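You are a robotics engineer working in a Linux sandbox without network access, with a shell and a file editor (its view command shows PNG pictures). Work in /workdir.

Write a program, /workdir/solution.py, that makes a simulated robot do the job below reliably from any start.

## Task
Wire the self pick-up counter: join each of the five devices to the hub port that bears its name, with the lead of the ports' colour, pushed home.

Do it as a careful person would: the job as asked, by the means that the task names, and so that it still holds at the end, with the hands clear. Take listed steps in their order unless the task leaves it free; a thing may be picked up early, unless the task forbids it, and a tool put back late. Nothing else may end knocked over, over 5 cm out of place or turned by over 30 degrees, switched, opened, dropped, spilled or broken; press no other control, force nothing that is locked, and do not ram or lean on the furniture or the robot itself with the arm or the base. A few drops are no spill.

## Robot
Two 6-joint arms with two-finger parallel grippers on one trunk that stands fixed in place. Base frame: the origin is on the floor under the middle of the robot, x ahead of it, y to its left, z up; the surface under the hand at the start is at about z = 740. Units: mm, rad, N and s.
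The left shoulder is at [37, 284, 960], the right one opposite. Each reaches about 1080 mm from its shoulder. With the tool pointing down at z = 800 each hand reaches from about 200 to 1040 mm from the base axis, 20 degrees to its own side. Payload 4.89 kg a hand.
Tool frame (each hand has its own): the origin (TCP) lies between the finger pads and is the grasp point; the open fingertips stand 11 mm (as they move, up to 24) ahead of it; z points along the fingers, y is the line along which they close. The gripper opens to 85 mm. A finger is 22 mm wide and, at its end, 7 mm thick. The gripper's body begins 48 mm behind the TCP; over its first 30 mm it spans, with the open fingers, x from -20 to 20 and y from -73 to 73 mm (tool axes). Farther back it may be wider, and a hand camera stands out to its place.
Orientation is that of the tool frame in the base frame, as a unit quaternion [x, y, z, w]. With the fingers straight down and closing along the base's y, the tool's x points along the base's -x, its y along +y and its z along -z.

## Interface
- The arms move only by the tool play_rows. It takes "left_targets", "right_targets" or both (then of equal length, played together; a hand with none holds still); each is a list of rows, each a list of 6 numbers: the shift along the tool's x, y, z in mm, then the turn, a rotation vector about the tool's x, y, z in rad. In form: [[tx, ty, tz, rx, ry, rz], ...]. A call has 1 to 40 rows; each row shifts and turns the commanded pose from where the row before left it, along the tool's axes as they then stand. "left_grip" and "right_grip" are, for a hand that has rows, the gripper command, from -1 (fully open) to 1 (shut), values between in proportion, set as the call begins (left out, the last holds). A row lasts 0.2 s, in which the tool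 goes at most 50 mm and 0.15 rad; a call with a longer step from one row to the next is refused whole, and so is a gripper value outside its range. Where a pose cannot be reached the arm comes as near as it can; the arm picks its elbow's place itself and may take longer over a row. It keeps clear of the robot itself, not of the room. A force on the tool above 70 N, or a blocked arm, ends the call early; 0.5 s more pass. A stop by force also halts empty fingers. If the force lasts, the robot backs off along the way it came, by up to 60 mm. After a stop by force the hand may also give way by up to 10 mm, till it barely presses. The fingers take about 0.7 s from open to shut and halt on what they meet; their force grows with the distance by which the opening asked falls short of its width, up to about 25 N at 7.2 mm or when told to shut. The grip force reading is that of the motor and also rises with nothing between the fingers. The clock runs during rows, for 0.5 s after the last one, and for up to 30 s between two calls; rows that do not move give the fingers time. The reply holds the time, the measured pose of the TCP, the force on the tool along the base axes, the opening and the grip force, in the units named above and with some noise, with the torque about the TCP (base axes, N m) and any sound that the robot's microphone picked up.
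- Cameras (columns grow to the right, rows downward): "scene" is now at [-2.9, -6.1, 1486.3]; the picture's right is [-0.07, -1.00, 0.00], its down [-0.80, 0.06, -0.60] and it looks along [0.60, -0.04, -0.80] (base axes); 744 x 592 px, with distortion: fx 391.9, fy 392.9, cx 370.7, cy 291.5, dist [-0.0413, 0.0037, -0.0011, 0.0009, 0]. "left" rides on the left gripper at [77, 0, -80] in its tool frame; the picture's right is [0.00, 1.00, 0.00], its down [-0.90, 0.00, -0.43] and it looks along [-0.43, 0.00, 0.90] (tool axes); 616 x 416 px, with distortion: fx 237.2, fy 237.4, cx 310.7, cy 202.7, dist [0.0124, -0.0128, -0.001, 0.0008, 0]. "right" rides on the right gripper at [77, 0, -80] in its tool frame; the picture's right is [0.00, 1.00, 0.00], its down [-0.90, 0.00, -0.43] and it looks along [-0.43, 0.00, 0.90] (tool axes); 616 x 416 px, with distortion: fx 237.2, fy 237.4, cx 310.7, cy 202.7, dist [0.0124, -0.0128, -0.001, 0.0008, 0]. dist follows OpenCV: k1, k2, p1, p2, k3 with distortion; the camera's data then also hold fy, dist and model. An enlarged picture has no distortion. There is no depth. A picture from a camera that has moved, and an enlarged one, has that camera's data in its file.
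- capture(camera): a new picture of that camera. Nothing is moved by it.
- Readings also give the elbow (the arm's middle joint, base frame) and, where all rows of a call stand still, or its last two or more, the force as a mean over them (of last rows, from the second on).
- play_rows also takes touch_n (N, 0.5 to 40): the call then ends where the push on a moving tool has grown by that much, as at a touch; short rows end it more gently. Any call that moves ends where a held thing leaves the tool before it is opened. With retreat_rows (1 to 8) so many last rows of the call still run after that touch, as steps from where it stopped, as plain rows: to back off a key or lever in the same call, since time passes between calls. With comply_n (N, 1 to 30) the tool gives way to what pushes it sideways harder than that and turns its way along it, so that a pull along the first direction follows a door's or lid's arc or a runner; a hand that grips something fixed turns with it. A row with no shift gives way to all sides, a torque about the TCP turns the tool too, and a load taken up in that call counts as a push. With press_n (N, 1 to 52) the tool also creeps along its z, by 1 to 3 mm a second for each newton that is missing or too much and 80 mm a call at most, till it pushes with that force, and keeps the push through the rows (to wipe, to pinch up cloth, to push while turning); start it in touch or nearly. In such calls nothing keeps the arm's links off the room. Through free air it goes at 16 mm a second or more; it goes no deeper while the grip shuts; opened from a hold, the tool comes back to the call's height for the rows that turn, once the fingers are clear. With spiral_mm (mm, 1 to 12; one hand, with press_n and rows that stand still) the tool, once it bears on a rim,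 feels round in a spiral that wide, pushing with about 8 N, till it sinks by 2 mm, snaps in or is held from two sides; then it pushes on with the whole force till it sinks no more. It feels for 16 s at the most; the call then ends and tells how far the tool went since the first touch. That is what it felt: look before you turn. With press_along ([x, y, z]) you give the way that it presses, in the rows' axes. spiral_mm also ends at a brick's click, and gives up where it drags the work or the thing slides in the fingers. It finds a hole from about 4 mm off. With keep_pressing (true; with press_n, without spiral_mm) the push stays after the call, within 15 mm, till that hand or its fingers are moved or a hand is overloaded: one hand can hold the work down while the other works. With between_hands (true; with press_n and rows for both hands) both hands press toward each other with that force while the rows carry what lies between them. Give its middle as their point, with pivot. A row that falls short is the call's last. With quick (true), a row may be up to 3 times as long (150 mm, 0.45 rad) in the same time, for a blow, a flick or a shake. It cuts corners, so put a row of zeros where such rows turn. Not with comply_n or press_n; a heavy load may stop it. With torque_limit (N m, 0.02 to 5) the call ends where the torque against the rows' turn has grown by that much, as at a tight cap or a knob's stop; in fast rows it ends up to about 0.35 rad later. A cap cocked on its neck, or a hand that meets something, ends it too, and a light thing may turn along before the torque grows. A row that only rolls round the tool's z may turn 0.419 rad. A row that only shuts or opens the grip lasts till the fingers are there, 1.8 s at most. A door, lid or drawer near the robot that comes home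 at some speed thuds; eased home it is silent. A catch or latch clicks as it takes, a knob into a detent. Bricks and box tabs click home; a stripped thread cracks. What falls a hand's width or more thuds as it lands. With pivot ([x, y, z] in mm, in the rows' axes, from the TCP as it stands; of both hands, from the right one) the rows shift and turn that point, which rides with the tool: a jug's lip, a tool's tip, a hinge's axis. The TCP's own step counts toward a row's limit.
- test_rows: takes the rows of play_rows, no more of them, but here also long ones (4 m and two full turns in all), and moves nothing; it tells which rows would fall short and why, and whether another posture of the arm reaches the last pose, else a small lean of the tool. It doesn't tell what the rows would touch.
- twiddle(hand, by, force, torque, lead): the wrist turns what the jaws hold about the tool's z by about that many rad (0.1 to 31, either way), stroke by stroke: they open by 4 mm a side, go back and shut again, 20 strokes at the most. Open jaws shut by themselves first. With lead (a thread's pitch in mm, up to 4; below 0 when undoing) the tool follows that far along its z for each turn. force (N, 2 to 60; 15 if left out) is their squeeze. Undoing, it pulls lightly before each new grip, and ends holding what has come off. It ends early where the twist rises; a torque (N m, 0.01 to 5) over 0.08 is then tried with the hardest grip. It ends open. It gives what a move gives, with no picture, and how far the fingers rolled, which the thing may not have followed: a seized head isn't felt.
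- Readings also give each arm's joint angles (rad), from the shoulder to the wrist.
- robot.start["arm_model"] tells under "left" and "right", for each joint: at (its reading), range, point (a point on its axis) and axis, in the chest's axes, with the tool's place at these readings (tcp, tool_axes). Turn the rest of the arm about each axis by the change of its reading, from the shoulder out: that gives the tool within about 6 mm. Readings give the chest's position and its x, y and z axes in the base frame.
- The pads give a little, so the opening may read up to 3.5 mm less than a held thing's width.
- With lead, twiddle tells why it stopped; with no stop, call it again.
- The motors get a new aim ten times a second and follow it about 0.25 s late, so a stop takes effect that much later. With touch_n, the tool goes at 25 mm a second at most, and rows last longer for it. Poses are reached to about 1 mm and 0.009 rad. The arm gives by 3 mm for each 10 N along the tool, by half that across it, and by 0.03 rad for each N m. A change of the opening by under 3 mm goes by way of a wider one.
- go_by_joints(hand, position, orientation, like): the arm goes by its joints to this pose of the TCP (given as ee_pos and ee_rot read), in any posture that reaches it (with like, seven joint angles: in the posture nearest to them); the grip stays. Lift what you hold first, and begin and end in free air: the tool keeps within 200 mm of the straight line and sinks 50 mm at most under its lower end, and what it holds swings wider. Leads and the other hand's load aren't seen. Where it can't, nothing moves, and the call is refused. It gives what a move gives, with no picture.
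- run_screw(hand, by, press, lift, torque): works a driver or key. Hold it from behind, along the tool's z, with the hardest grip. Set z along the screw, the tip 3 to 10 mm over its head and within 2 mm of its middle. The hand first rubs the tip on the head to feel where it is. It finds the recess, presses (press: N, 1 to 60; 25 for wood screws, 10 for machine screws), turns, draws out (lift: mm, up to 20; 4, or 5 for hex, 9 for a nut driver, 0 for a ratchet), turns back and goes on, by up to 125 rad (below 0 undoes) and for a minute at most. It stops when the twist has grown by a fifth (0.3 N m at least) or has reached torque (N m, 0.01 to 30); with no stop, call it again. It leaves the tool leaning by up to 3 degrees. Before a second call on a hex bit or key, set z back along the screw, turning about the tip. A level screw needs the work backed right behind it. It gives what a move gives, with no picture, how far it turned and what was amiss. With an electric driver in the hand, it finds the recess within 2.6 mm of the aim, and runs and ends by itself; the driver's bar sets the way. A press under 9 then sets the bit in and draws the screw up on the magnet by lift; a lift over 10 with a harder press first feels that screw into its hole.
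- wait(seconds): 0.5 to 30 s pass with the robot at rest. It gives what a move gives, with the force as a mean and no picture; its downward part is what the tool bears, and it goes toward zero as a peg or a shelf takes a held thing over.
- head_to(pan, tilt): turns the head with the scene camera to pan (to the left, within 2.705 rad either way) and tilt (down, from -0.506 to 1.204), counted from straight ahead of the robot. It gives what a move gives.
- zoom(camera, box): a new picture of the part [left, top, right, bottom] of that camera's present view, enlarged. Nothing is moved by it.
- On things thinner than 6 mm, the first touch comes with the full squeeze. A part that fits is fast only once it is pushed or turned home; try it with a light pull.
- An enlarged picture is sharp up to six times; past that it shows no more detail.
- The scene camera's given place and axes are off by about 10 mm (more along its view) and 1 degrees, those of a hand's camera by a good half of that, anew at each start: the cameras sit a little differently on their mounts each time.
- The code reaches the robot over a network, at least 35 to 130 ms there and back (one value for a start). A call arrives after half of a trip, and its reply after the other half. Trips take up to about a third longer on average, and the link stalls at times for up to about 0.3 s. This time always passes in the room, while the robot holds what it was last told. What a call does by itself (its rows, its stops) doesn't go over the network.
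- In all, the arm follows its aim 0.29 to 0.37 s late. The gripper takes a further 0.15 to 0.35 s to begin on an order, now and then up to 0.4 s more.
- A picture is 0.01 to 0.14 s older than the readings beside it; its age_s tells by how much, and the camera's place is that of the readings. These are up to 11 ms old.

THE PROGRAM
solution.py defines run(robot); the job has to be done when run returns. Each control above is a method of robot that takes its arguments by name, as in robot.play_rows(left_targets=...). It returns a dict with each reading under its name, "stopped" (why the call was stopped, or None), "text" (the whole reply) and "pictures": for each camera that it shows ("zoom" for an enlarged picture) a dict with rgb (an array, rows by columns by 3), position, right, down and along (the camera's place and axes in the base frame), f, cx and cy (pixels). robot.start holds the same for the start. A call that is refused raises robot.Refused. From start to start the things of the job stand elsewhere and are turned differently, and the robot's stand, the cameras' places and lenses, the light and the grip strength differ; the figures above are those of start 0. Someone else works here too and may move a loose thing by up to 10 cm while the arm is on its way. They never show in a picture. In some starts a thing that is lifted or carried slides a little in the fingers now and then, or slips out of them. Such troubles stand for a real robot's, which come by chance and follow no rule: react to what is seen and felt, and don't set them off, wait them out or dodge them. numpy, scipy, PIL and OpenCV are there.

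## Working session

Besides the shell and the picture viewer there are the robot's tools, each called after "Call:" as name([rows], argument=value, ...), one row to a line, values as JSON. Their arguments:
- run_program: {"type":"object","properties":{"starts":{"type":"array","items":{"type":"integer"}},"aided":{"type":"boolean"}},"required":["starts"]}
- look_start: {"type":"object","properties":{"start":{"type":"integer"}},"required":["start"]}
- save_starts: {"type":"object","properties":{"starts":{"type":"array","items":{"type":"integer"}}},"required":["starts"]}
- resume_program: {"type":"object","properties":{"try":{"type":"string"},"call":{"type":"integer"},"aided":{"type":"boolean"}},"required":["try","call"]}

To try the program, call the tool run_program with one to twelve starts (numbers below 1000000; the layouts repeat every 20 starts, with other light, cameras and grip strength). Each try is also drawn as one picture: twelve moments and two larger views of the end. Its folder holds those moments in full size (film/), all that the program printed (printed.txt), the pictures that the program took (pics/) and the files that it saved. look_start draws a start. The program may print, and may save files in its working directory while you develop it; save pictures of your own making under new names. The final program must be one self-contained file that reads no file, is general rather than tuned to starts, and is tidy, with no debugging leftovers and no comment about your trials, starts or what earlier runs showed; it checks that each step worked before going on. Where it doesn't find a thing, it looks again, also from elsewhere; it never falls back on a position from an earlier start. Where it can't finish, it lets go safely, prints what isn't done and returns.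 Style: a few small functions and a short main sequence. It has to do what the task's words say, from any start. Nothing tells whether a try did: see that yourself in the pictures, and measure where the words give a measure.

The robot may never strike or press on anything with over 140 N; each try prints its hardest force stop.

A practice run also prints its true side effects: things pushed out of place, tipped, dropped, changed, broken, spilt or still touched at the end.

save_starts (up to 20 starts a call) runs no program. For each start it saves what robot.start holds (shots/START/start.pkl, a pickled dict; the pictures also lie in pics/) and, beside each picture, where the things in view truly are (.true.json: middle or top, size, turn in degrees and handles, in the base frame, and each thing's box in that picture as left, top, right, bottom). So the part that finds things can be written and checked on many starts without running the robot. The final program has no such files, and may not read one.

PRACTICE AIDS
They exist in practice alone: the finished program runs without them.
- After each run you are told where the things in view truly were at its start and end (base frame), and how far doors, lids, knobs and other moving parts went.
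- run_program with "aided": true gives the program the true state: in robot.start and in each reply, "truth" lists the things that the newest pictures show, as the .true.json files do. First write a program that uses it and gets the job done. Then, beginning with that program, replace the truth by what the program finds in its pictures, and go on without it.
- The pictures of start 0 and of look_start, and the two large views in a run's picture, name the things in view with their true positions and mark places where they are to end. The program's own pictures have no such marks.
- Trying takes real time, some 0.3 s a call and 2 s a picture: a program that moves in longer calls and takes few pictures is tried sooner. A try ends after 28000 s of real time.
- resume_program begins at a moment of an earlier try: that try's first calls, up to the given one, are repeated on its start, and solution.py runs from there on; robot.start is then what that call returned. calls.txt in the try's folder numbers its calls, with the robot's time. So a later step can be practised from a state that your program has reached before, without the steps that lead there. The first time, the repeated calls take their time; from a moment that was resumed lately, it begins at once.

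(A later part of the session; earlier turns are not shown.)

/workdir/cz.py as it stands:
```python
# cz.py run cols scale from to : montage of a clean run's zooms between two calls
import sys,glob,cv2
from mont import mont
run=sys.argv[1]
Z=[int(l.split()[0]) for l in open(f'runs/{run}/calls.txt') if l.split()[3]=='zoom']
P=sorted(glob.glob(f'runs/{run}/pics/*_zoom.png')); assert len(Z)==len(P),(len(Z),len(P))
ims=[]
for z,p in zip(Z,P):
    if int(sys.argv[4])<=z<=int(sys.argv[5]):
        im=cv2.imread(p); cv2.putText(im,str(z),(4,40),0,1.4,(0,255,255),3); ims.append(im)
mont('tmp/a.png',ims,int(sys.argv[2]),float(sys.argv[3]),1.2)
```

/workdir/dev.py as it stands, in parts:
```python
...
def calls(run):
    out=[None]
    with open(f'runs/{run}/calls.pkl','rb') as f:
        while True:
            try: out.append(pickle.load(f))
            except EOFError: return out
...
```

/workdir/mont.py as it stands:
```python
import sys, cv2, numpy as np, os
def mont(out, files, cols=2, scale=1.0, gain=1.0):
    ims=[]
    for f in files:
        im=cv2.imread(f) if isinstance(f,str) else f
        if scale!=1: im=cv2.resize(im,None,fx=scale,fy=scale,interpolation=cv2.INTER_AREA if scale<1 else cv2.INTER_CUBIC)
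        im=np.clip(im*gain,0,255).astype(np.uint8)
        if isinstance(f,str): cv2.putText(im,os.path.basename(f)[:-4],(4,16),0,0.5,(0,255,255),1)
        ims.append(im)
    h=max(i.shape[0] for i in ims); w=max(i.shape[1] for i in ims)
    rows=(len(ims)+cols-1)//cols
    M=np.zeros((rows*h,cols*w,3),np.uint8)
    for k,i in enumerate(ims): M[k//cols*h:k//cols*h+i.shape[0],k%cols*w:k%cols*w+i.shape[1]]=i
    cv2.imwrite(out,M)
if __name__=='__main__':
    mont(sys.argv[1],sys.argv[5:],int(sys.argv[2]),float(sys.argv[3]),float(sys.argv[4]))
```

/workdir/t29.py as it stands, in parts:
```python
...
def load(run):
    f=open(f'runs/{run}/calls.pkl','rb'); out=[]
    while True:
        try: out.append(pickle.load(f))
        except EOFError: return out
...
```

Call:
run_program(starts=[250,251,252,253,254,255,256,257,258,259])

```text
start 250: the program ran to its end; ended at 713 s after 319 calls; force stops 0; side effects: none; picture: runs/057_start250/film.png
truly, at the start (base frame, mm): red lead middle [400.0, 19.0, 743.0]; red plug middle [396.0, 271.0, 746.0], turned 1.0 degrees; red plug middle [405.0, -232.0, 746.0], turned -179.0 degrees; purple lead middle [348.0, -133.0, 742.0]; purple plug middle [369.0, 98.0, 745.0], turned -5.0 degrees; purple plug middle [327.0, -363.0, 745.0], turned 175.0 degrees; yellow lead middle [419.0, -96.0, 743.0]; yellow plug middle [429.0, 148.0, 746.0], turned -2.0 degrees; yellow plug middle [408.0, -339.0, 746.0], turned 178.0 degrees; green lead middle [263.0, -37.0, 742.0]; green plug middle [267.0, 227.0, 745.0], turned -1.0 degrees; green plug middle [259.0, -301.0, 745.0], turned 179.0 degrees; white lead middle [251.0, 42.0, 742.0]; white plug middle [257.0, 302.0, 745.0], turned -1.0 degrees; white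 plug middle [246.0, -218.0, 745.0], turned 179.0 degrees
truly, at the end (base frame, mm): red lead middle [339.0, 172.0, 754.0]; red plug middle [462.0, 265.0, 775.0], turned -90.0 degrees; red plug middle [462.0, 63.0, 775.0], turned -90.0 degrees; purple lead middle [344.0, -136.0, 755.0]; purple plug middle [462.0, -69.0, 775.0], turned -90.0 degrees; purple plug middle [462.0, -192.0, 775.0], turned -90.0 degrees; yellow lead middle [337.0, 100.0, 756.0]; yellow plug middle [463.0, 160.0, 775.0], turned -90.0 degrees; yellow plug middle [464.0, 19.0, 775.0], turned -90.0 degrees; green lead middle [337.0, -239.0, 755.0]; green plug middle [464.0, -113.0, 775.0], turned -90.0 degrees; green plug middle [464.0, -366.0, 775.0], turned -90.0 degrees; white lead middle [338.0, -157.0, 758.0]; white plug middle [460.0, -25.0, 775.0], turned -90.0 degrees; white plug middle [460.0, -281.0, 775.0], turned -90.0 degrees; battery middle [361.0, -621.0, 767.0], turned -90.0 degrees
All five leads are plugged in.

start 251: the program ran to its end; ended at 727 s after 339 calls; force stops 0; side effects: none; picture: runs/057_start251/film.png
truly, at the start (base frame, mm): red lead middle [453.0, 56.0, 743.0]; red plug middle [422.0, 305.0, 746.0], turned 7.0 degrees; red plug middle [486.0, -194.0, 746.0], turned -173.0 degrees; purple lead middle [419.0, -132.0, 742.0]; purple plug middle [407.0, 99.0, 745.0], turned 3.0 degrees; purple plug middle [433.0, -363.0, 745.0], turned -177.0 degrees; yellow lead middle [346.0, -20.0, 744.0]; yellow plug middle [328.0, 219.0, 746.0], turned -11.0 degrees; yellow plug middle [375.0, -257.0, 746.0], turned 177.0 degrees; green lead middle [357.0, -73.0, 742.0]; green plug middle [401.0, 187.0, 745.0], turned -10.0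 degrees; green plug middle [313.0, -332.0, 745.0], turned 171.0 degrees; white lead middle [281.0, 3.0, 742.0]; white plug middle [274.0, 263.0, 745.0], turned 2.0 degrees; white plug middle [289.0, -257.0, 745.0], turned -178.0 degrees; battery middle [411.0, -517.0, 767.0], turned -90.0 degrees
truly, at the end (base frame, mm): red lead middle [388.0, 173.0, 754.0]; red plug middle [512.0, 265.0, 775.0], turned -90.0 degrees; red plug middle [512.0, 63.0, 775.0], turned -90.0 degrees; purple lead middle [396.0, -139.0, 755.0]; purple plug middle [511.0, -69.0, 775.0], turned -90.0 degrees; purple plug middle [511.0, -192.0, 774.0], turned -89.0 degrees; yellow lead middle [388.0, 81.0, 756.0]; yellow plug middle [513.0, 160.0, 775.0], turned -90.0 degrees; yellow plug middle [514.0, 19.0, 775.0], turned -90.0 degrees; green lead middle [387.0, -241.0, 755.0]; green plug middle [514.0, -113.0, 775.0], turned -90.0 degrees; green plug middle [514.0, -366.0, 775.0], turned -90.0 degrees; white lead middle [387.0, -156.0, 756.0]; white plug middle [510.0, -25.0, 775.0], turned -90.0 degrees; white plug middle [510.0, -281.0, 775.0], turned -90.0 degrees; battery middle [411.0, -621.0, 767.0], turned -90.0 degrees
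All five leads are plugged in.

start 252: the program ran to its end; ended at 644 s after 271 calls; force stops 0; side effects: none; picture: runs/057_start252/film.png
truly, at the start (base frame, mm): red lead middle [482.0, 113.0, 743.0]; red plug middle [473.0, 365.0, 746.0], turned 2.0 degrees; red plug middle [491.0, -138.0, 746.0], turned -178.0 degrees; purple lead middle [460.0, 43.0, 742.0]; purple plug middle [461.0, 274.0, 745.0], turned 0.0 degrees; purple plug middle [460.0, -189.0, 745.0], turned 180.0 degrees; yellow lead middle [414.0, 138.0, 743.0]; yellow plug middle [428.0, 381.0, 746.0], turned -3.0 degrees; yellow plug middle [399.0, -106.0, 746.0], turned 177.0 degrees; green lead middle [350.0, -3.0, 744.0]; green plug middle [368.0, 257.0, 746.0], turned -18.0 degrees; green plug middle [365.0, -262.0, 745.0], turned 179.0 degrees; white lead middle [343.0, 107.0, 744.0]; white plug middle [370.0, 365.0, 745.0], turned -2.0 degrees; white plug middle [357.0, -147.0, 747.0], turned -168.0 degrees; battery middle [461.0, -417.0, 767.0], turned -90.0 degrees
truly, at the end (base frame, mm): red lead middle [439.0, 274.0, 755.0]; red plug middle [562.0, 365.0, 775.0], turned -90.0 degrees; red plug middle [562.0, 163.0, 775.0], turned -90.0 degrees; purple lead middle [446.0, -41.0, 755.0]; purple plug middle [561.0, 31.0, 775.0], turned -90.0 degrees; purple plug middle [561.0, -92.0, 775.0], turned -90.0 degrees; yellow lead middle [437.0, 195.0, 756.0]; yellow plug middle [563.0, 260.0, 775.0], turned -90.0 degrees; yellow plug middle [563.0, 119.0, 775.0], turned -90.0 degrees; green lead middle [438.0, -128.0, 757.0]; green plug middle [564.0, -13.0, 775.0], turned -90.0 degrees; green plug middle [564.0, -266.0, 775.0], turned -90.0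 degrees; white lead middle [442.0, -74.0, 756.0]; white plug middle [560.0, 75.0, 774.0], turned -90.0 degrees; white plug middle [560.0, -181.0, 775.0], turned -89.0 degrees; battery middle [461.0, -573.0, 767.0], turned -90.0 degrees
All five leads are plugged in.

start 253: the program ran to its end; ended at 736 s after 313 calls; force stops 0; side effects: none; picture: runs/057_start253/film.png
truly, at the start (base frame, mm): red lead middle [554.0, 46.0, 743.0]; red plug middle [541.0, 298.0, 746.0], turned 3.0 degrees; red plug middle [561.0, -206.0, 746.0], turned 179.0 degrees; purple lead middle [557.0, -129.0, 742.0]; purple plug middle [527.0, 100.0, 745.0], turned 8.0 degrees; purple plug middle [589.0, -358.0, 745.0], turned -172.0 degrees; yellow lead middle [479.0, -25.0, 743.0]; yellow plug middle [495.0, 217.0, 746.0], turned 1.0 degrees; yellow plug middle [460.0, -267.0, 746.0], turned 176.0 degrees; green lead middle [513.0, -137.0, 743.0]; green plug middle [484.0, 126.0, 746.0], turned 10.0 degrees; green plug middle [538.0, -400.0, 745.0], turned -174.0 degrees; white lead middle [411.0, 50.0, 742.0]; white plug middle [415.0, 310.0, 745.0], turned -1.0 degrees; white plug middle [409.0, -210.0, 745.0], turned 179.0 degrees; battery middle [511.0, -467.0, 767.0], turned -90.0 degrees
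truly, at the end (base frame, mm): red lead middle [488.0, 221.0, 754.0]; red plug middle [612.0, 315.0, 775.0], turned -90.0 degrees; red plug middle [612.0, 113.0, 775.0], turned -90.0 degrees; purple lead middle [499.0, -101.0, 756.0]; purple plug middle [612.0, -19.0, 775.0], turned -90.0 degrees; purple plug middle [611.0, -142.0, 775.0], turned -89.0 degrees; yellow lead middle [486.0, 138.0, 756.0]; yellow plug middle [614.0, 210.0, 775.0], turned -90.0 degrees; yellow plug middle [614.0, 69.0, 775.0], turned -90.0 degrees; green lead middle [486.0, -191.0, 756.0]; green plug middle [614.0, -63.0, 775.0], turned -90.0 degrees; green plug middle [614.0, -316.0, 775.0], turned -90.0 degrees; white lead middle [489.0, -109.0, 754.0]; white plug middle [610.0, 25.0, 775.0], turned -90.0 degrees; white plug middle [610.0, -231.0, 775.0], turned -90.0 degrees; tag barrel middle [421.0, -623.0, 772.0], turned -90.0 degrees
All five leads are plugged in.

start 254: the program ran to its end; ended at 662 s after 286 calls; force stops 0; side effects: none; picture: runs/057_start254/film.png
truly, at the start (base frame, mm): red lead middle [516.0, 143.0, 743.0]; red plug middle [537.0, 394.0, 746.0], turned -5.0 degrees; red plug middle [496.0, -108.0, 746.0], turned 175.0 degrees; purple lead middle [473.0, 21.0, 743.0]; purple plug middle [451.0, 252.0, 747.0], turned 5.0 degrees; purple plug middle [499.0, -209.0, 745.0], turned -174.0 degrees; yellow lead middle [438.0, 215.0, 743.0]; yellow plug middle [476.0, 455.0, 746.0], turned -9.0 degrees; yellow plug middle [403.0, -26.0, 746.0], turned 177.0 degrees; green lead middle [380.0, 63.0, 742.0]; green plug middle [397.0, 325.0, 745.0], turned -3.0 degrees; green plug middle [361.0, -198.0, 745.0], turned 178.0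 degrees; white lead middle [358.0, 102.0, 743.0]; white plug middle [321.0, 359.0, 745.0], turned 10.0 degrees; white plug middle [419.0, -150.0, 745.0], turned -167.0 degrees; battery middle [461.0, -367.0, 767.0], turned -90.0 degrees
truly, at the end (base frame, mm): red lead middle [438.0, 321.0, 754.0]; red plug middle [562.0, 415.0, 775.0], turned -90.0 degrees; red plug middle [561.0, 213.0, 775.0], turned -90.0 degrees; purple lead middle [444.0, 17.0, 756.0]; purple plug middle [561.0, 81.0, 775.0], turned -90.0 degrees; purple plug middle [561.0, -42.0, 775.0], turned -90.0 degrees; yellow lead middle [437.0, 238.0, 754.0]; yellow plug middle [563.0, 310.0, 775.0], turned -90.0 degrees; yellow plug middle [563.0, 170.0, 774.0], turned -92.0 degrees; green lead middle [436.0, -93.0, 756.0]; green plug middle [564.0, 37.0, 775.0], turned -90.0 degrees; green plug middle [564.0, -216.0, 775.0], turned -90.0 degrees; white lead middle [439.0, -10.0, 756.0]; white plug middle [560.0, 125.0, 775.0], turned -90.0 degrees; white plug middle [560.0, -131.0, 775.0], turned -90.0 degrees; battery middle [461.0, -523.0, 767.0], turned -90.0 degrees
All five leads are plugged in.

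start 255: the program ran to its end; ended at 639 s after 273 calls; force stops 0; side effects: none; picture: runs/057_start255/film.png
truly, at the start (base frame, mm): red lead middle [456.0, 149.0, 743.0]; red plug middle [437.0, 400.0, 746.0], turned 5.0 degrees; red plug middle [478.0, -102.0, 746.0], turned -175.0 degrees; purple lead middle [417.0, -34.0, 742.0]; purple plug middle [394.0, 197.0, 745.0], turned 6.0 degrees; purple plug middle [442.0, -263.0, 745.0], turned -174.0 degrees; yellow lead middle [352.0, 161.0, 743.0]; yellow plug middle [329.0, 403.0, 746.0], turned 5.0 degrees; yellow plug middle [373.0, -82.0, 746.0], turned -175.0 degrees; green lead middle [440.0, 70.0, 742.0]; green plug middle [418.0, 334.0, 745.0], turned 5.0 degrees; green plug middle [461.0, -192.0, 745.0], turned -175.0 degrees; white lead middle [274.0, 123.0, 742.0]; white plug middle [268.0, -137.0, 745.0], turned 179.0 degrees; battery middle [411.0, -367.0, 767.0], turned -90.0 degrees
truly, at the end (base frame, mm): red lead middle [388.0, 324.0, 754.0]; red plug middle [511.0, 415.0, 774.0], turned -90.0 degrees; red plug middle [512.0, 213.0, 775.0], turned -90.0 degrees; purple lead middle [394.0, 8.0, 758.0]; purple plug middle [511.0, 81.0, 775.0], turned -90.0 degrees; purple plug middle [511.0, -42.0, 775.0], turned -90.0 degrees; yellow lead middle [386.0, 240.0, 756.0]; yellow plug middle [513.0, 310.0, 775.0], turned -90.0 degrees; yellow plug middle [513.0, 169.0, 775.0], turned -90.0 degrees; green lead middle [386.0, -86.0, 754.0]; green plug middle [514.0, 37.0, 775.0], turned -90.0 degrees; green plug middle [514.0, -216.0, 775.0], turned -90.0 degrees; white lead middle [388.0, -5.0, 757.0]; white plug middle [510.0, 125.0, 775.0], turned -90.0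 degrees; white plug middle [510.0, -131.0, 775.0], turned -90.0 degrees; battery middle [411.0, -523.0, 767.0], turned -90.0 degrees
All five leads are plugged in.

start 256: the program ran to its end; ended at 1465 s after 1032 calls; force stops 6, the hardest at 102 N; side effects: none; picture: runs/057_start256/film.png
truly, at the start (base frame, mm): red lead middle [374.0, 109.0, 743.0]; red plug middle [349.0, 359.0, 746.0], turned 6.0 degrees; red plug middle [399.0, -142.0, 746.0], turned -174.0 degrees; purple lead middle [417.0, -89.0, 742.0]; purple plug middle [435.0, 142.0, 745.0], turned -4.0 degrees; purple plug middle [399.0, -319.0, 745.0], turned 176.0 degrees; yellow lead middle [337.0, -29.0, 744.0]; yellow plug middle [344.0, 210.0, 746.0], turned -5.0 degrees; yellow plug middle [309.0, -261.0, 746.0], turned 154.0 degrees; green lead middle [312.0, -115.0, 742.0]; green plug middle [363.0, 143.0, 745.0], turned -10.0 degrees; green plug middle [251.0, -371.0, 745.0], turned 165.0 degrees; white lead middle [238.0, 52.0, 742.0]; white plug middle [248.0, 312.0, 745.0], turned -2.0 degrees; white plug middle [229.0, -208.0, 745.0], turned 178.0 degrees
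truly, at the end (base frame, mm): red lead middle [340.0, 210.0, 754.0]; red plug middle [462.0, 315.0, 775.0], turned -90.0 degrees; red plug middle [462.0, 113.0, 775.0], turned -90.0 degrees; purple lead middle [344.0, -74.0, 755.0]; purple plug middle [461.0, -19.0, 775.0], turned -90.0 degrees; purple plug middle [461.0, -142.0, 775.0], turned -90.0 degrees; yellow lead middle [336.0, 143.0, 756.0]; yellow plug middle [463.0, 210.0, 775.0], turned -90.0 degrees; yellow plug middle [463.0, 69.0, 775.0], turned -90.0 degrees; green lead middle [342.0, -204.0, 754.0]; green plug middle [464.0, -63.0, 775.0], turned -90.0 degrees; green plug middle [464.0, -316.0, 775.0], turned -90.0 degrees; white lead middle [338.0, -107.0, 757.0]; white plug middle [460.0, 25.0, 775.0], turned -90.0 degrees; white plug middle [460.0, -231.0, 775.0], turned -90.0 degrees; battery middle [361.0, -623.0, 767.0], turned -90.0 degrees
All five leads are plugged in.

start 257: the program ran to its end; ended at 651 s after 278 calls; force stops 0; side effects: none; picture: runs/057_start257/film.png
truly, at the start (base frame, mm): red lead middle [501.0, -19.0, 743.0]; red plug middle [480.0, 232.0, 746.0], turned 11.0 degrees; red plug middle [516.0, -271.0, 746.0], turned -176.0 degrees; purple lead middle [427.0, -141.0, 742.0]; purple plug middle [437.0, 91.0, 745.0], turned -2.0 degrees; purple plug middle [417.0, -372.0, 745.0], turned 178.0 degrees; yellow lead middle [458.0, -11.0, 743.0]; yellow plug middle [433.0, 231.0, 746.0], turned 6.0 degrees; yellow plug middle [481.0, -254.0, 747.0], turned -173.0 degrees; green lead middle [476.0, -184.0, 742.0]; green plug middle [469.0, 78.0, 745.0], turned 3.0 degrees; green plug middle [478.0, -446.0, 745.0], turned 179.0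 degrees; white lead middle [342.0, -32.0, 742.0]; white plug middle [338.0, 228.0, 745.0], turned 1.0 degrees; white plug middle [347.0, -292.0, 745.0], turned -179.0 degrees; battery middle [461.0, -517.0, 767.0], turned -90.0 degrees
truly, at the end (base frame, mm): red lead middle [438.0, 167.0, 755.0]; red plug middle [562.0, 265.0, 775.0], turned -90.0 degrees; red plug middle [562.0, 63.0, 775.0], turned -90.0 degrees; purple lead middle [445.0, -142.0, 757.0]; purple plug middle [561.0, -69.0, 775.0], turned -90.0 degrees; purple plug middle [561.0, -192.0, 775.0], turned -90.0 degrees; yellow lead middle [436.0, 92.0, 756.0]; yellow plug middle [563.0, 160.0, 775.0], turned -90.0 degrees; yellow plug middle [563.0, 19.0, 775.0], turned -90.0 degrees; green lead middle [437.0, -237.0, 754.0]; green plug middle [564.0, -113.0, 775.0], turned -90.0 degrees; green plug middle [564.0, -366.0, 775.0], turned -90.0 degrees; white lead middle [438.0, -154.0, 756.0]; white plug middle [560.0, -25.0, 775.0], turned -90.0 degrees; white plug middle [560.0, -281.0, 775.0], turned -90.0 degrees; battery middle [461.0, -621.0, 767.0], turned -90.0 degrees
All five leads are plugged in.

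start 258: the program ran to its end; ended at 712 s after 314 calls; force stops 0; side effects: none; picture: runs/057_start258/film.png
truly, at the start (base frame, mm): red lead middle [608.0, 121.0, 743.0]; red plug middle [628.0, 370.0, 746.0], turned -6.0 degrees; red plug middle [592.0, -128.0, 746.0], turned 179.0 degrees; purple lead middle [608.0, 8.0, 742.0]; purple plug middle [642.0, 234.0, 745.0], turned -2.0 degrees; purple plug middle [548.0, -212.0, 745.0], turned 170.0 degrees; yellow lead middle [516.0, 148.0, 743.0]; yellow plug middle [515.0, 392.0, 746.0], turned 0.0 degrees; yellow plug middle [514.0, -95.0, 746.0], turned 180.0 degrees; green lead middle [503.0, -75.0, 742.0]; green plug middle [497.0, 190.0, 745.0], turned 1.0 degrees; green plug middle [507.0, -338.0, 745.0], turned -179.0 degrees; white lead middle [424.0, 81.0, 742.0]; white plug middle [417.0, 341.0, 745.0], turned 2.0 degrees; white plug middle [433.0, -179.0, 745.0], turned -178.0 degrees; battery middle [561.0, -417.0, 767.0], turned -90.0 degrees
truly, at the end (base frame, mm): red lead middle [538.0, 265.0, 755.0]; red plug middle [662.0, 365.0, 775.0], turned -90.0 degrees; red plug middle [662.0, 163.0, 775.0], turned -90.0 degrees; purple lead middle [544.0, -29.0, 757.0]; purple plug middle [661.0, 31.0, 775.0], turned -90.0 degrees; purple plug middle [661.0, -92.0, 775.0], turned -90.0 degrees; yellow lead middle [536.0, 190.0, 756.0]; yellow plug middle [663.0, 260.0, 775.0], turned -90.0 degrees; yellow plug middle [663.0, 119.0, 775.0], turned -90.0 degrees; green lead middle [537.0, -143.0, 754.0]; green plug middle [664.0, -13.0, 775.0], turned -90.0 degrees; green plug middle [664.0, -266.0, 775.0], turned -90.0 degrees; white lead middle [538.0,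 -55.0, 757.0]; white plug middle [660.0, 75.0, 775.0], turned -90.0 degrees; white plug middle [660.0, -181.0, 775.0], turned -90.0 degrees; tag barrel middle [471.0, -573.0, 772.0], turned -90.0 degrees
All five leads are plugged in.

start 259: the program ran to its end; ended at 675 s after 290 calls; force stops 0; side effects: none; picture: runs/057_start259/film.png
truly, at the start (base frame, mm): red lead middle [441.0, 156.0, 743.0]; red plug middle [404.0, 405.0, 746.0], turned 8.0 degrees; red plug middle [476.0, -94.0, 746.0], turned -172.0 degrees; purple lead middle [381.0, -25.0, 742.0]; purple plug middle [396.0, 206.0, 745.0], turned -5.0 degrees; purple plug middle [363.0, -255.0, 745.0], turned 175.0 degrees; yellow lead middle [433.0, 55.0, 743.0]; yellow plug middle [401.0, 296.0, 746.0], turned 11.0 degrees; yellow plug middle [452.0, -189.0, 746.0], turned -173.0 degrees; green lead middle [331.0, -81.0, 742.0]; green plug middle [311.0, 182.0, 745.0], turned 4.0 degrees; green plug middle [351.0, -345.0, 745.0], turned -173.0 degrees; white lead middle [275.0, 140.0, 742.0]; white plug middle [278.0, 400.0, 745.0], turned -1.0 degrees; white plug middle [274.0, -120.0, 745.0], turned 179.0 degrees; battery middle [411.0, -417.0, 767.0], turned -90.0 degrees
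truly, at the end (base frame, mm): red lead middle [388.0, 265.0, 755.0]; red plug middle [512.0, 365.0, 775.0], turned -90.0 degrees; red plug middle [512.0, 163.0, 775.0], turned -90.0 degrees; purple lead middle [394.0, -30.0, 755.0]; purple plug middle [511.0, 31.0, 775.0], turned -91.0 degrees; purple plug middle [511.0, -92.0, 775.0], turned -90.0 degrees; yellow lead middle [387.0, 182.0, 757.0]; yellow plug middle [513.0, 260.0, 775.0], turned -90.0 degrees; yellow plug middle [514.0, 119.0, 775.0], turned -90.0 degrees; green lead middle [387.0, -142.0, 756.0]; green plug middle [514.0, -13.0, 775.0], turned -90.0 degrees; green plug middle [514.0, -266.0, 775.0], turned -90.0 degrees; white lead middle [388.0, -57.0, 757.0]; white plug middle [510.0, 75.0, 775.0], turned -90.0 degrees; white plug middle [510.0, -181.0, 775.0], turned -90.0 degrees; battery middle [411.0, -573.0, 767.0], turned -90.0 degrees
All five leads are plugged in.
```

```bash
cd /workdir; ls runs/057_start256; head -3 runs/057_start256/calls.txt; grep -v "s play_rows$\|s zoom$\|s test_rows$" runs/057_start256/calls.txt | cut -c1-260 | head -80; awk '{printf "%s", ($4=="zoom"?"Z":$4=="test_rows"?"t":"p"); if (NR%100==0) print ""}' runs/057_start256/calls.txt
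```

```text
calls.txt
film
film.png
pics
printed.txt
solution.py
1 3.1 s play_rows
2 6.6 s play_rows
3 6.6 s zoom
ppZpZpZpZpZpZppZpZpZpZpZppZpZptpZpZtppppppZpppppppppZpZptpZpZtppppppZppppZpZptpZpZtppppppZpZptpZpZtp
pppppZppppppppZpZptpZpZtpppppZpppppppppZpZptpZpZtpppppZppppppppZpZptpZpZtpppppZppppppppZpZptpZpZtppp
ppZppppppppZpZptttpZpZtttpppppZpppppppZpZptpZpZtpppppZpppppppppZpZptttpttttppppppppZpZptttpttttppppp
pppZpZptpZpZttttttttttttttttttttptpppZpZptptpZpZptpZpZttttttttttttttttttttptppppppppZpZptpZpZttttttt
ttttttttttttttttptppppppppZpZptpZpZttttttttttttttttttttttttttptpppZpZptptpZpZptpZpZttttttttttttttttt
tttttttttptppppppppZpZptpZpZtttttttttttttttttttttttttttptppppppppZpZptpZpZtttttttttttttttttttttttttt
tptppppppppZpZptptpZpZptpZpZtttttttttttttttttttttttttttptppppppppZpZptpZpZtttttttttttttttttttttttttt
tptppppppppZpZptpZpZtttttttttttttttttttttttttttptppppppppZpZptptpZpZptttpttttttttttttttttttttttttttt
tttptpppZpZptttpttttttttttttttttttttttttttttttpttttpppZpZptpZpZtpppppZppppppppZpZptttpttttppppppppZp
ZptttpttttppppppppZpZptttpttttppppppppZpZptttpttttppppppZpZptttpttttppppppZpZptpZpZtppppppZppppppppZ
pZptpZpZtpppppZppppppppZpZpZpZpp
```

View /workdir/runs/057_start256/film.png

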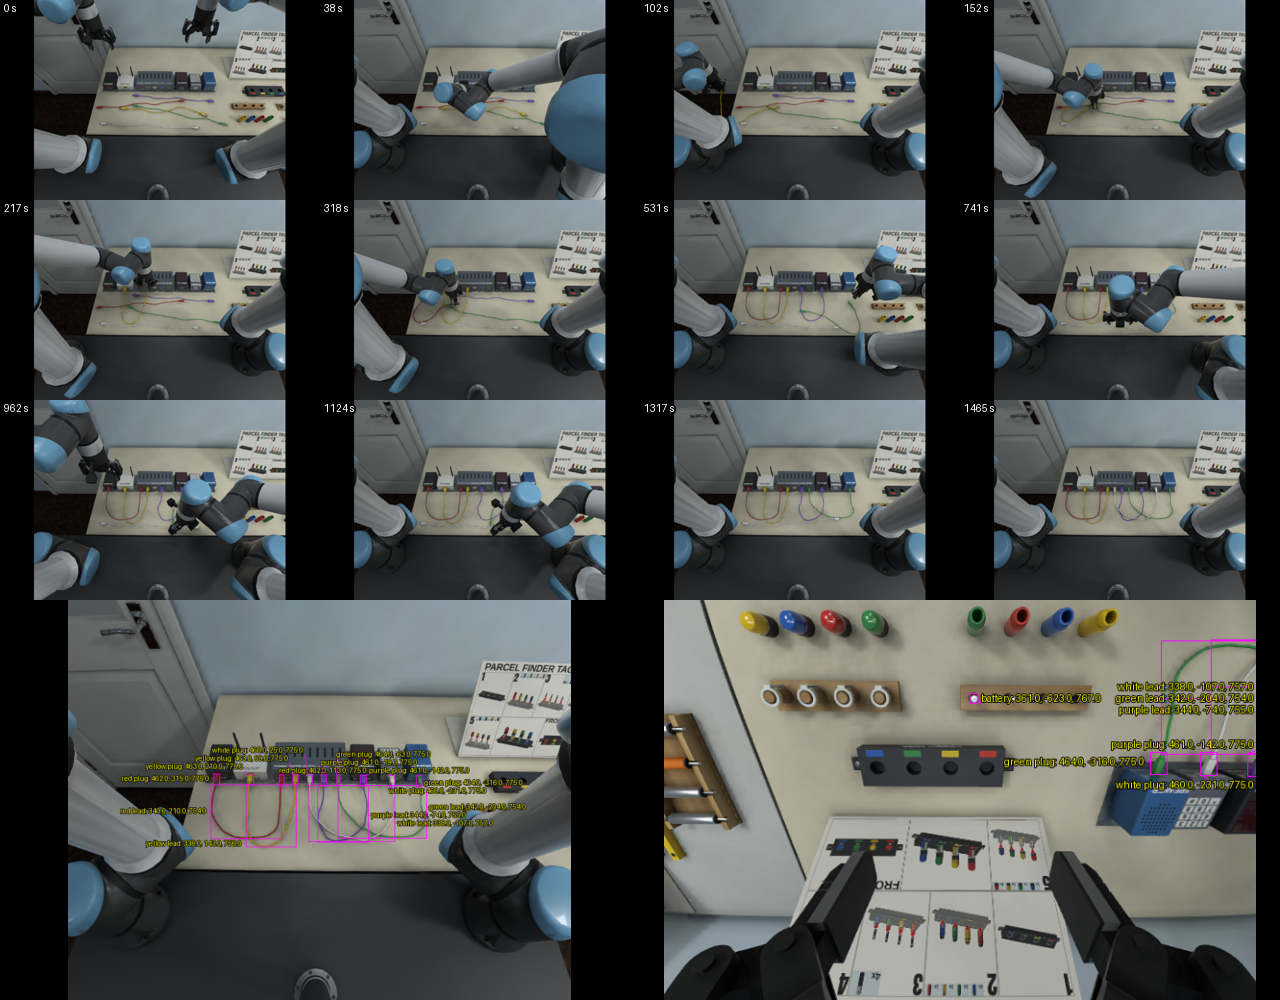

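```bash
cd /workdir && python cz.py 057_start256 5 0.5 205 420 && echo ok
```

```text
ok
```

View /workdir/tmp/a.png

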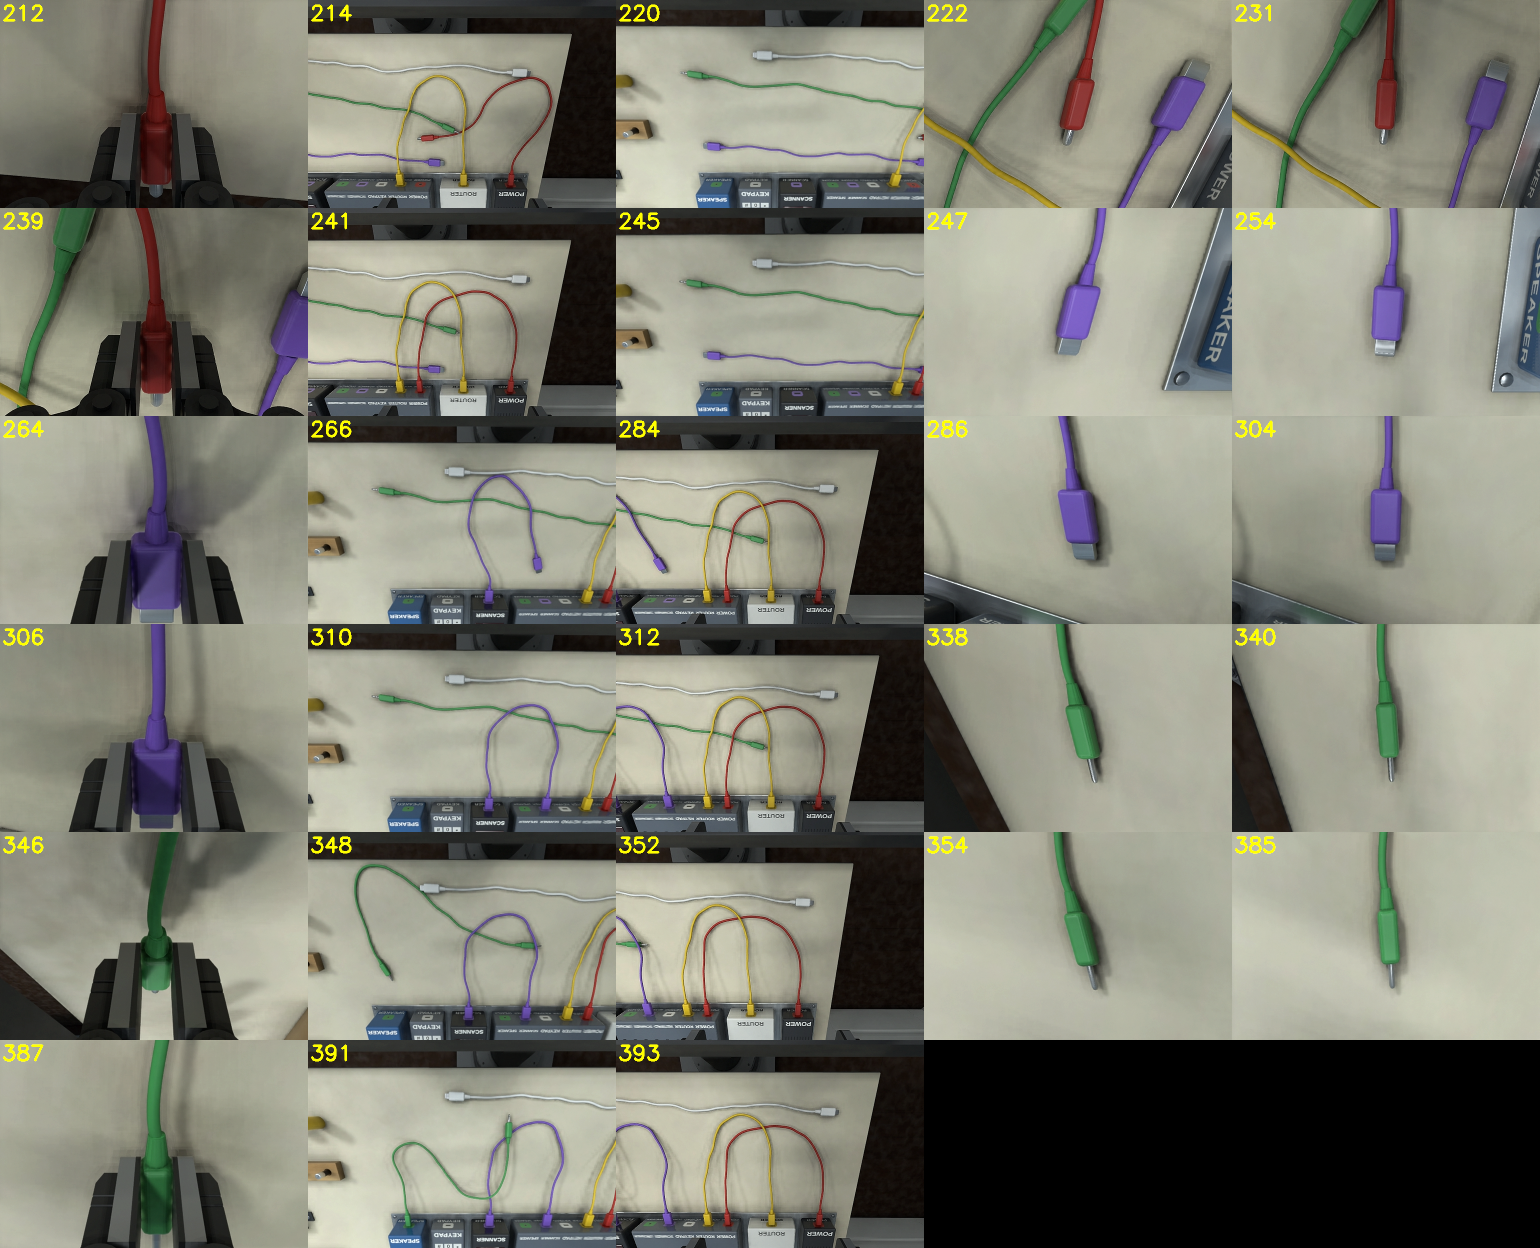

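```bash
cd /workdir && sed -i "s#P=sorted(glob.glob(f'runs/{run}/pics/\*_zoom.png'))#P=sorted(glob.glob(f'runs/{run}/pics/*_zoom.png'),key=lambda p:int(p.split('/')[-1].split('_')[0]))#" cz.py && ls runs/057_start256/pics | wc -l && ls runs/057_start256/pics | sort -n | tail -3 && python cz.py 057_start256 5 0.5 258 500 && echo ok
```

```text
296
1084_zoom.png
1086_zoom.json
1086_zoom.png
ok
```

View /workdir/tmp/a.png

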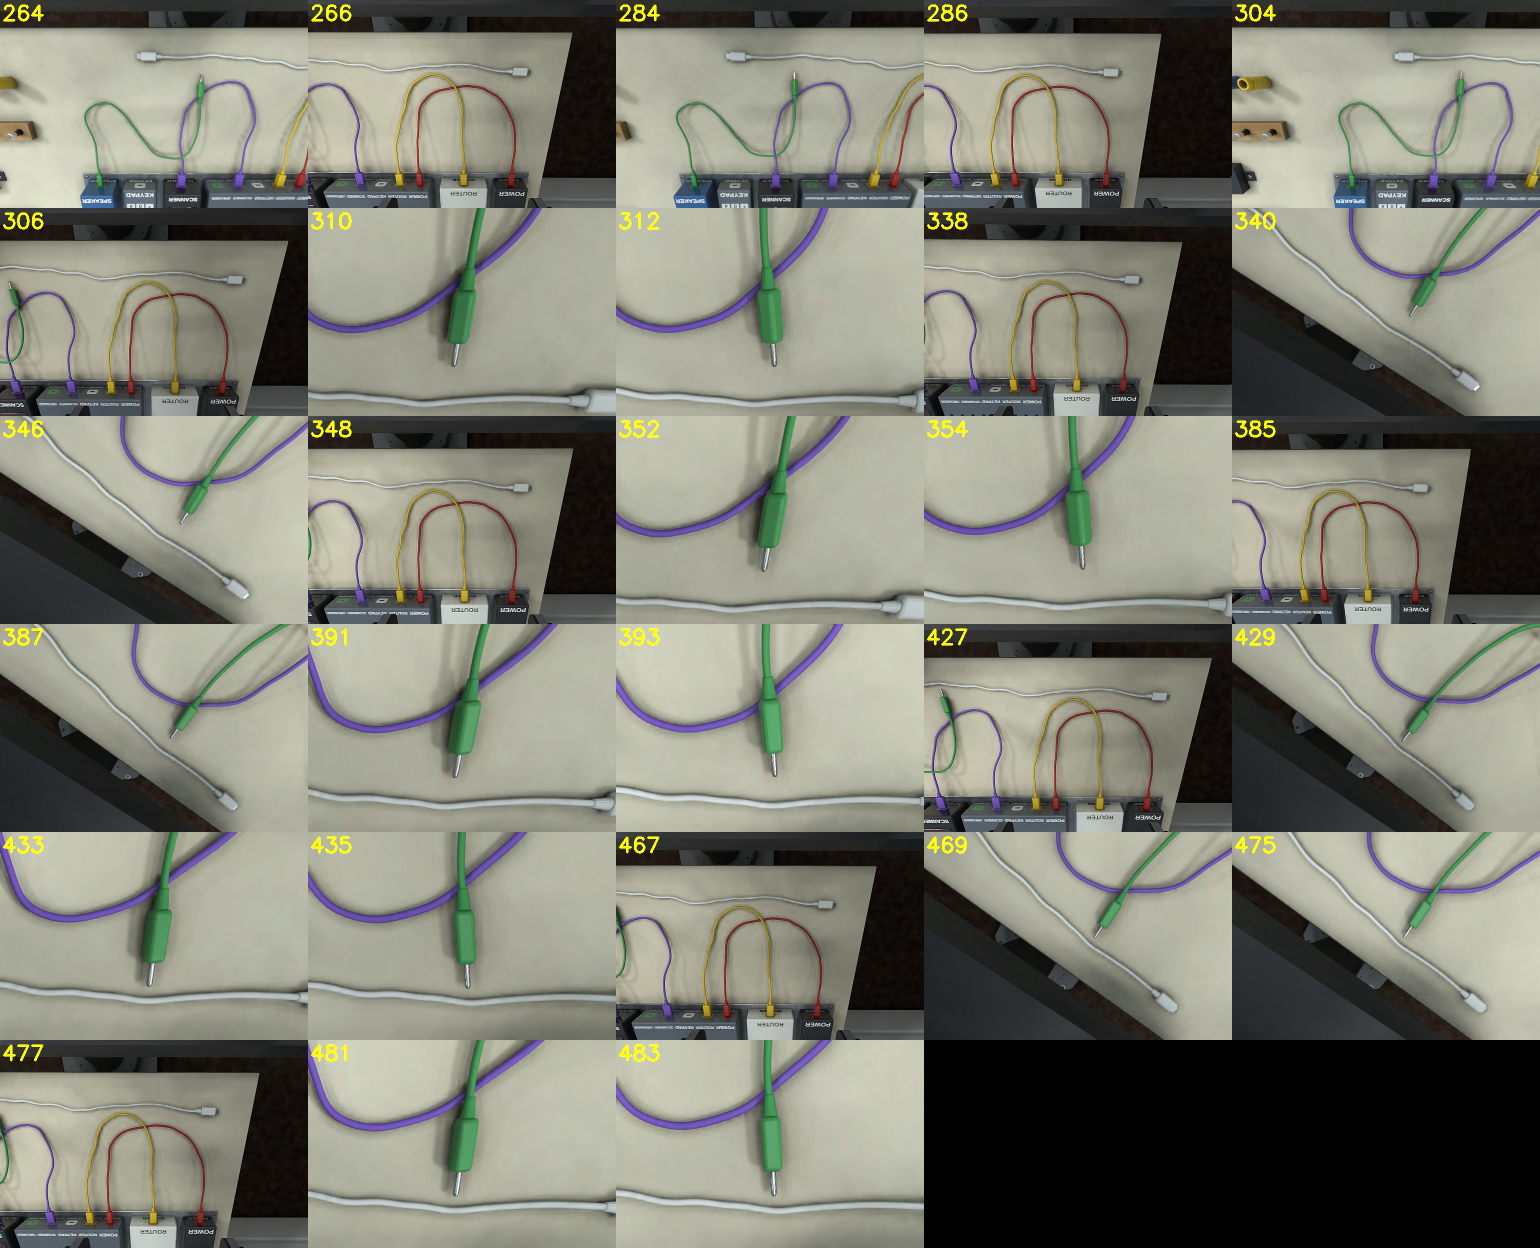

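```bash
cd /workdir && cat > t30.py <<'E'
import glob,json,numpy as np,sys
run='057_start256'
L=[l.split() for l in open(f'runs/{run}/calls.txt')]
Z=[int(l[0]) for l in L if l[3]=='zoom']
P=sorted(glob.glob(f'runs/{run}/pics/*_zoom.json'),key=lambda p:int(p.split('/')[-1].split('_')[0]))
for z,p in zip(Z,P):
    if 300<z<1000:
        d=json.load(open(p)); r=d['right']
        print(z,L[z-1][1],np.round(d['position']),round(np.degrees(np.arctan2(r[1],r[0]))-90),end=' | ')
print()
for a,b in ((333,348),(374,388),(415,430)):
    print([(l[0],l[1],l[3][0]) for l in L[a-1:b]])
E
python t30.py; python cz.py 057_start256 6 0.42 660 1000; ls runs/057_start256/film
```

```text
304 688.1 [ 253. -246. 1130.] 0 | 306 691.9 [ 254.  165. 1129.] 0 | 310 702.5 [286. -10. 972.] -180 | 312 704.4 [ 285. -110.  972.] -180 | 338 725.0 [ 253.  208. 1136.] 1 | 340 726.0 [264. -86. 962.] -146 | 346 731.5 [262. -84. 962.] -146 | 348 735.0 [ 255.  206. 1127.] 0 | 352 741.0 [282.  -8. 970.] -180 | 354 742.8 [ 284. -109.  970.] -180 | 385 772.6 [ 255.  254. 1130.] 0 | 387 773.6 [265. -58. 970.] -142 | 391 779.3 [277.   3. 970.] -180 | 393 781.1 [278. -98. 970.] -180 | 427 809.4 [ 256.  162. 1131.] 0 | 429 810.4 [259. -51. 972.] -141 | 433 816.7 [270.   9. 971.] -180 | 435 818.5 [270. -92. 970.] -180 | 467 836.4 [ 254.  208. 1134.] 0 | 469 837.4 [251. -76. 965.] -144 | 475 843.0 [250. -74. 966.] -143 | 477 846.4 [ 256.  211. 1134.] 0 | 481 852.4 [268.   8. 970.] -180 | 483 854.2 [267. -89. 969.] -180 | 520 884.5 [ 254.  254. 1128.] 0 | 522 885.5 [255. -55. 974.] -141 | 526 891.3 [266.   6. 969.] -180 | 528 893.1 [265. -93. 971.] -180 | 566 923.8 [ 253.  163. 1129.] 0 | 568 924.8 [252. -54. 973.] -140 | 572 931.2 [259.  16. 971.] -180 | 574 933.0 [259. -84. 969.] -180 | 612 961.8 [ 252.  210. 1130.]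 0 | 614 962.8 [246. -54. 975.] -139 | 620 968.4 [244. -52. 975.] -139 | 622 971.8 [ 254.  207. 1131.] 0 | 626 977.8 [259.  16. 970.] -180 | 628 979.6 [259. -84. 969.] -180 | 666 1007.8 [ 255.  256. 1130.] 0 | 668 1008.8 [249. -54. 976.] -140 | 672 1014.6 [260.  18. 970.] -180 | 674 1016.4 [258. -81. 969.] -180 | 712 1045.2 [ 254.  166. 1128.] 0 | 714 1046.2 [249. -52. 978.] -140 | 718 1052.6 [262.  21. 970.] -180 | 720 1054.4 [260. -80. 971.] -180 | 758 1082.5 [ 256.  208. 1130.] 0 | 760 1083.5 [252. -50. 978.] -140 | 766 1089.0 [249. -48. 978.] -139 | 768 1092.4 [ 254.  209. 1130.] 0 | 809 1113.0 [ 254.  246. 1142.] 0 | 811 1114.0 [248. -73. 974.] -143 | 855 1134.9 [ 255.  161. 1134.] 0 | 857 1135.9 [247. -94. 969.] -147 | 861 1142.0 [261.  30. 971.] -180 | 863 1143.8 [262. -70. 970.] -180 | 870 1153.2 [333. -78. 862.] -185 | 879 1181.8 [ 253. -200. 1129.] 0 | 881 1185.2 [ 254.  209. 1127.] 0 | 899 1212.7 [ 254. -155. 1131.] 0 | 901 1215.9 [ 254.  252. 1126.] 0 | 919 1243.8 [ 252. -246. 1130.] 0 | 921 1247.6 [ 256.  164. 1130.] 0 | 939 1276.6 [ 253.  209. 1129.] 0 | 941 1280.2 [ 252. -199. 1132.] 0 | 957 1306.1 [ 254. -156. 1129.] 0 | 959 1309.3 [ 253.  254. 1131.] 0 | 975 1335.6 [ 254.  165. 1129.] 0 | 977 1339.0 [ 252. -246. 1128.] 0 | 981 1347.0 [ 376. -192.  970.] -90 | 983 1348.9 [ 278. -193.  971.] -90 | 991 1360.2 [ 269. -118.  861.] -86 | 
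[('333', '710.0', 'p'), ('334', '710.2', 't'), ('335', '714.9', 'p'), ('336', '715.8', 'p'), ('337', '724.9', 'p'), ('338', '725.0', 'z'), ('339', '725.9', 'p'), ('340', '726.0', 'z'), ('341', '729.5', 'p'), ('342', '729.5', 't'), ('343', '730.4', 'p'), ('344', '730.5', 't'), ('345', '731.4', 'p'), ('346', '731.5', 'z'), ('347', '735.0', 'p'), ('348', '735.0', 'z')]
[('374', '746.6', 't'), ('375', '748.5', 'p'), ('376', '749.0', 't'), ('377', '754.5', 'p'), ('378', '757.0', 'p'), ('379', '758.7', 'p'), ('380', '761.3', 'p'), ('381', '762.4', 'p'), ('382', '766.1', 'p'), ('383', '767.8', 'p'), ('384', '772.5', 'p'), ('385', '772.6', 'z'), ('386', '773.5', 'p'), ('387', '773.6', 'z'), ('388', '776.9', 'p')]
[('415', '784.9', 't'), ('416', '785.1', 't'), ('417', '787.2', 'p'), ('418', '787.5', 't'), ('419', '792.3', 'p'), ('420', '794.8', 'p'), ('421', '796.5', 'p'), ('422', '797.8', 'p'), ('423', '799.0', 'p'), ('424', '802.7', 'p'), ('425', '804.4', 'p'), ('426', '809.3', 'p'), ('427', '809.4', 'z'), ('428', '810.3', 'p'), ('429', '810.4', 'z'), ('430', '814.2', 'p')]
00_0s.png
01_38s.png
02_102s.png
03_152s.png
04_217s.png
05_318s.png
06_531s.png
07_741s.png
08_962s.png
09_1124s.png
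10_1317s.png
11_1465s.png
```

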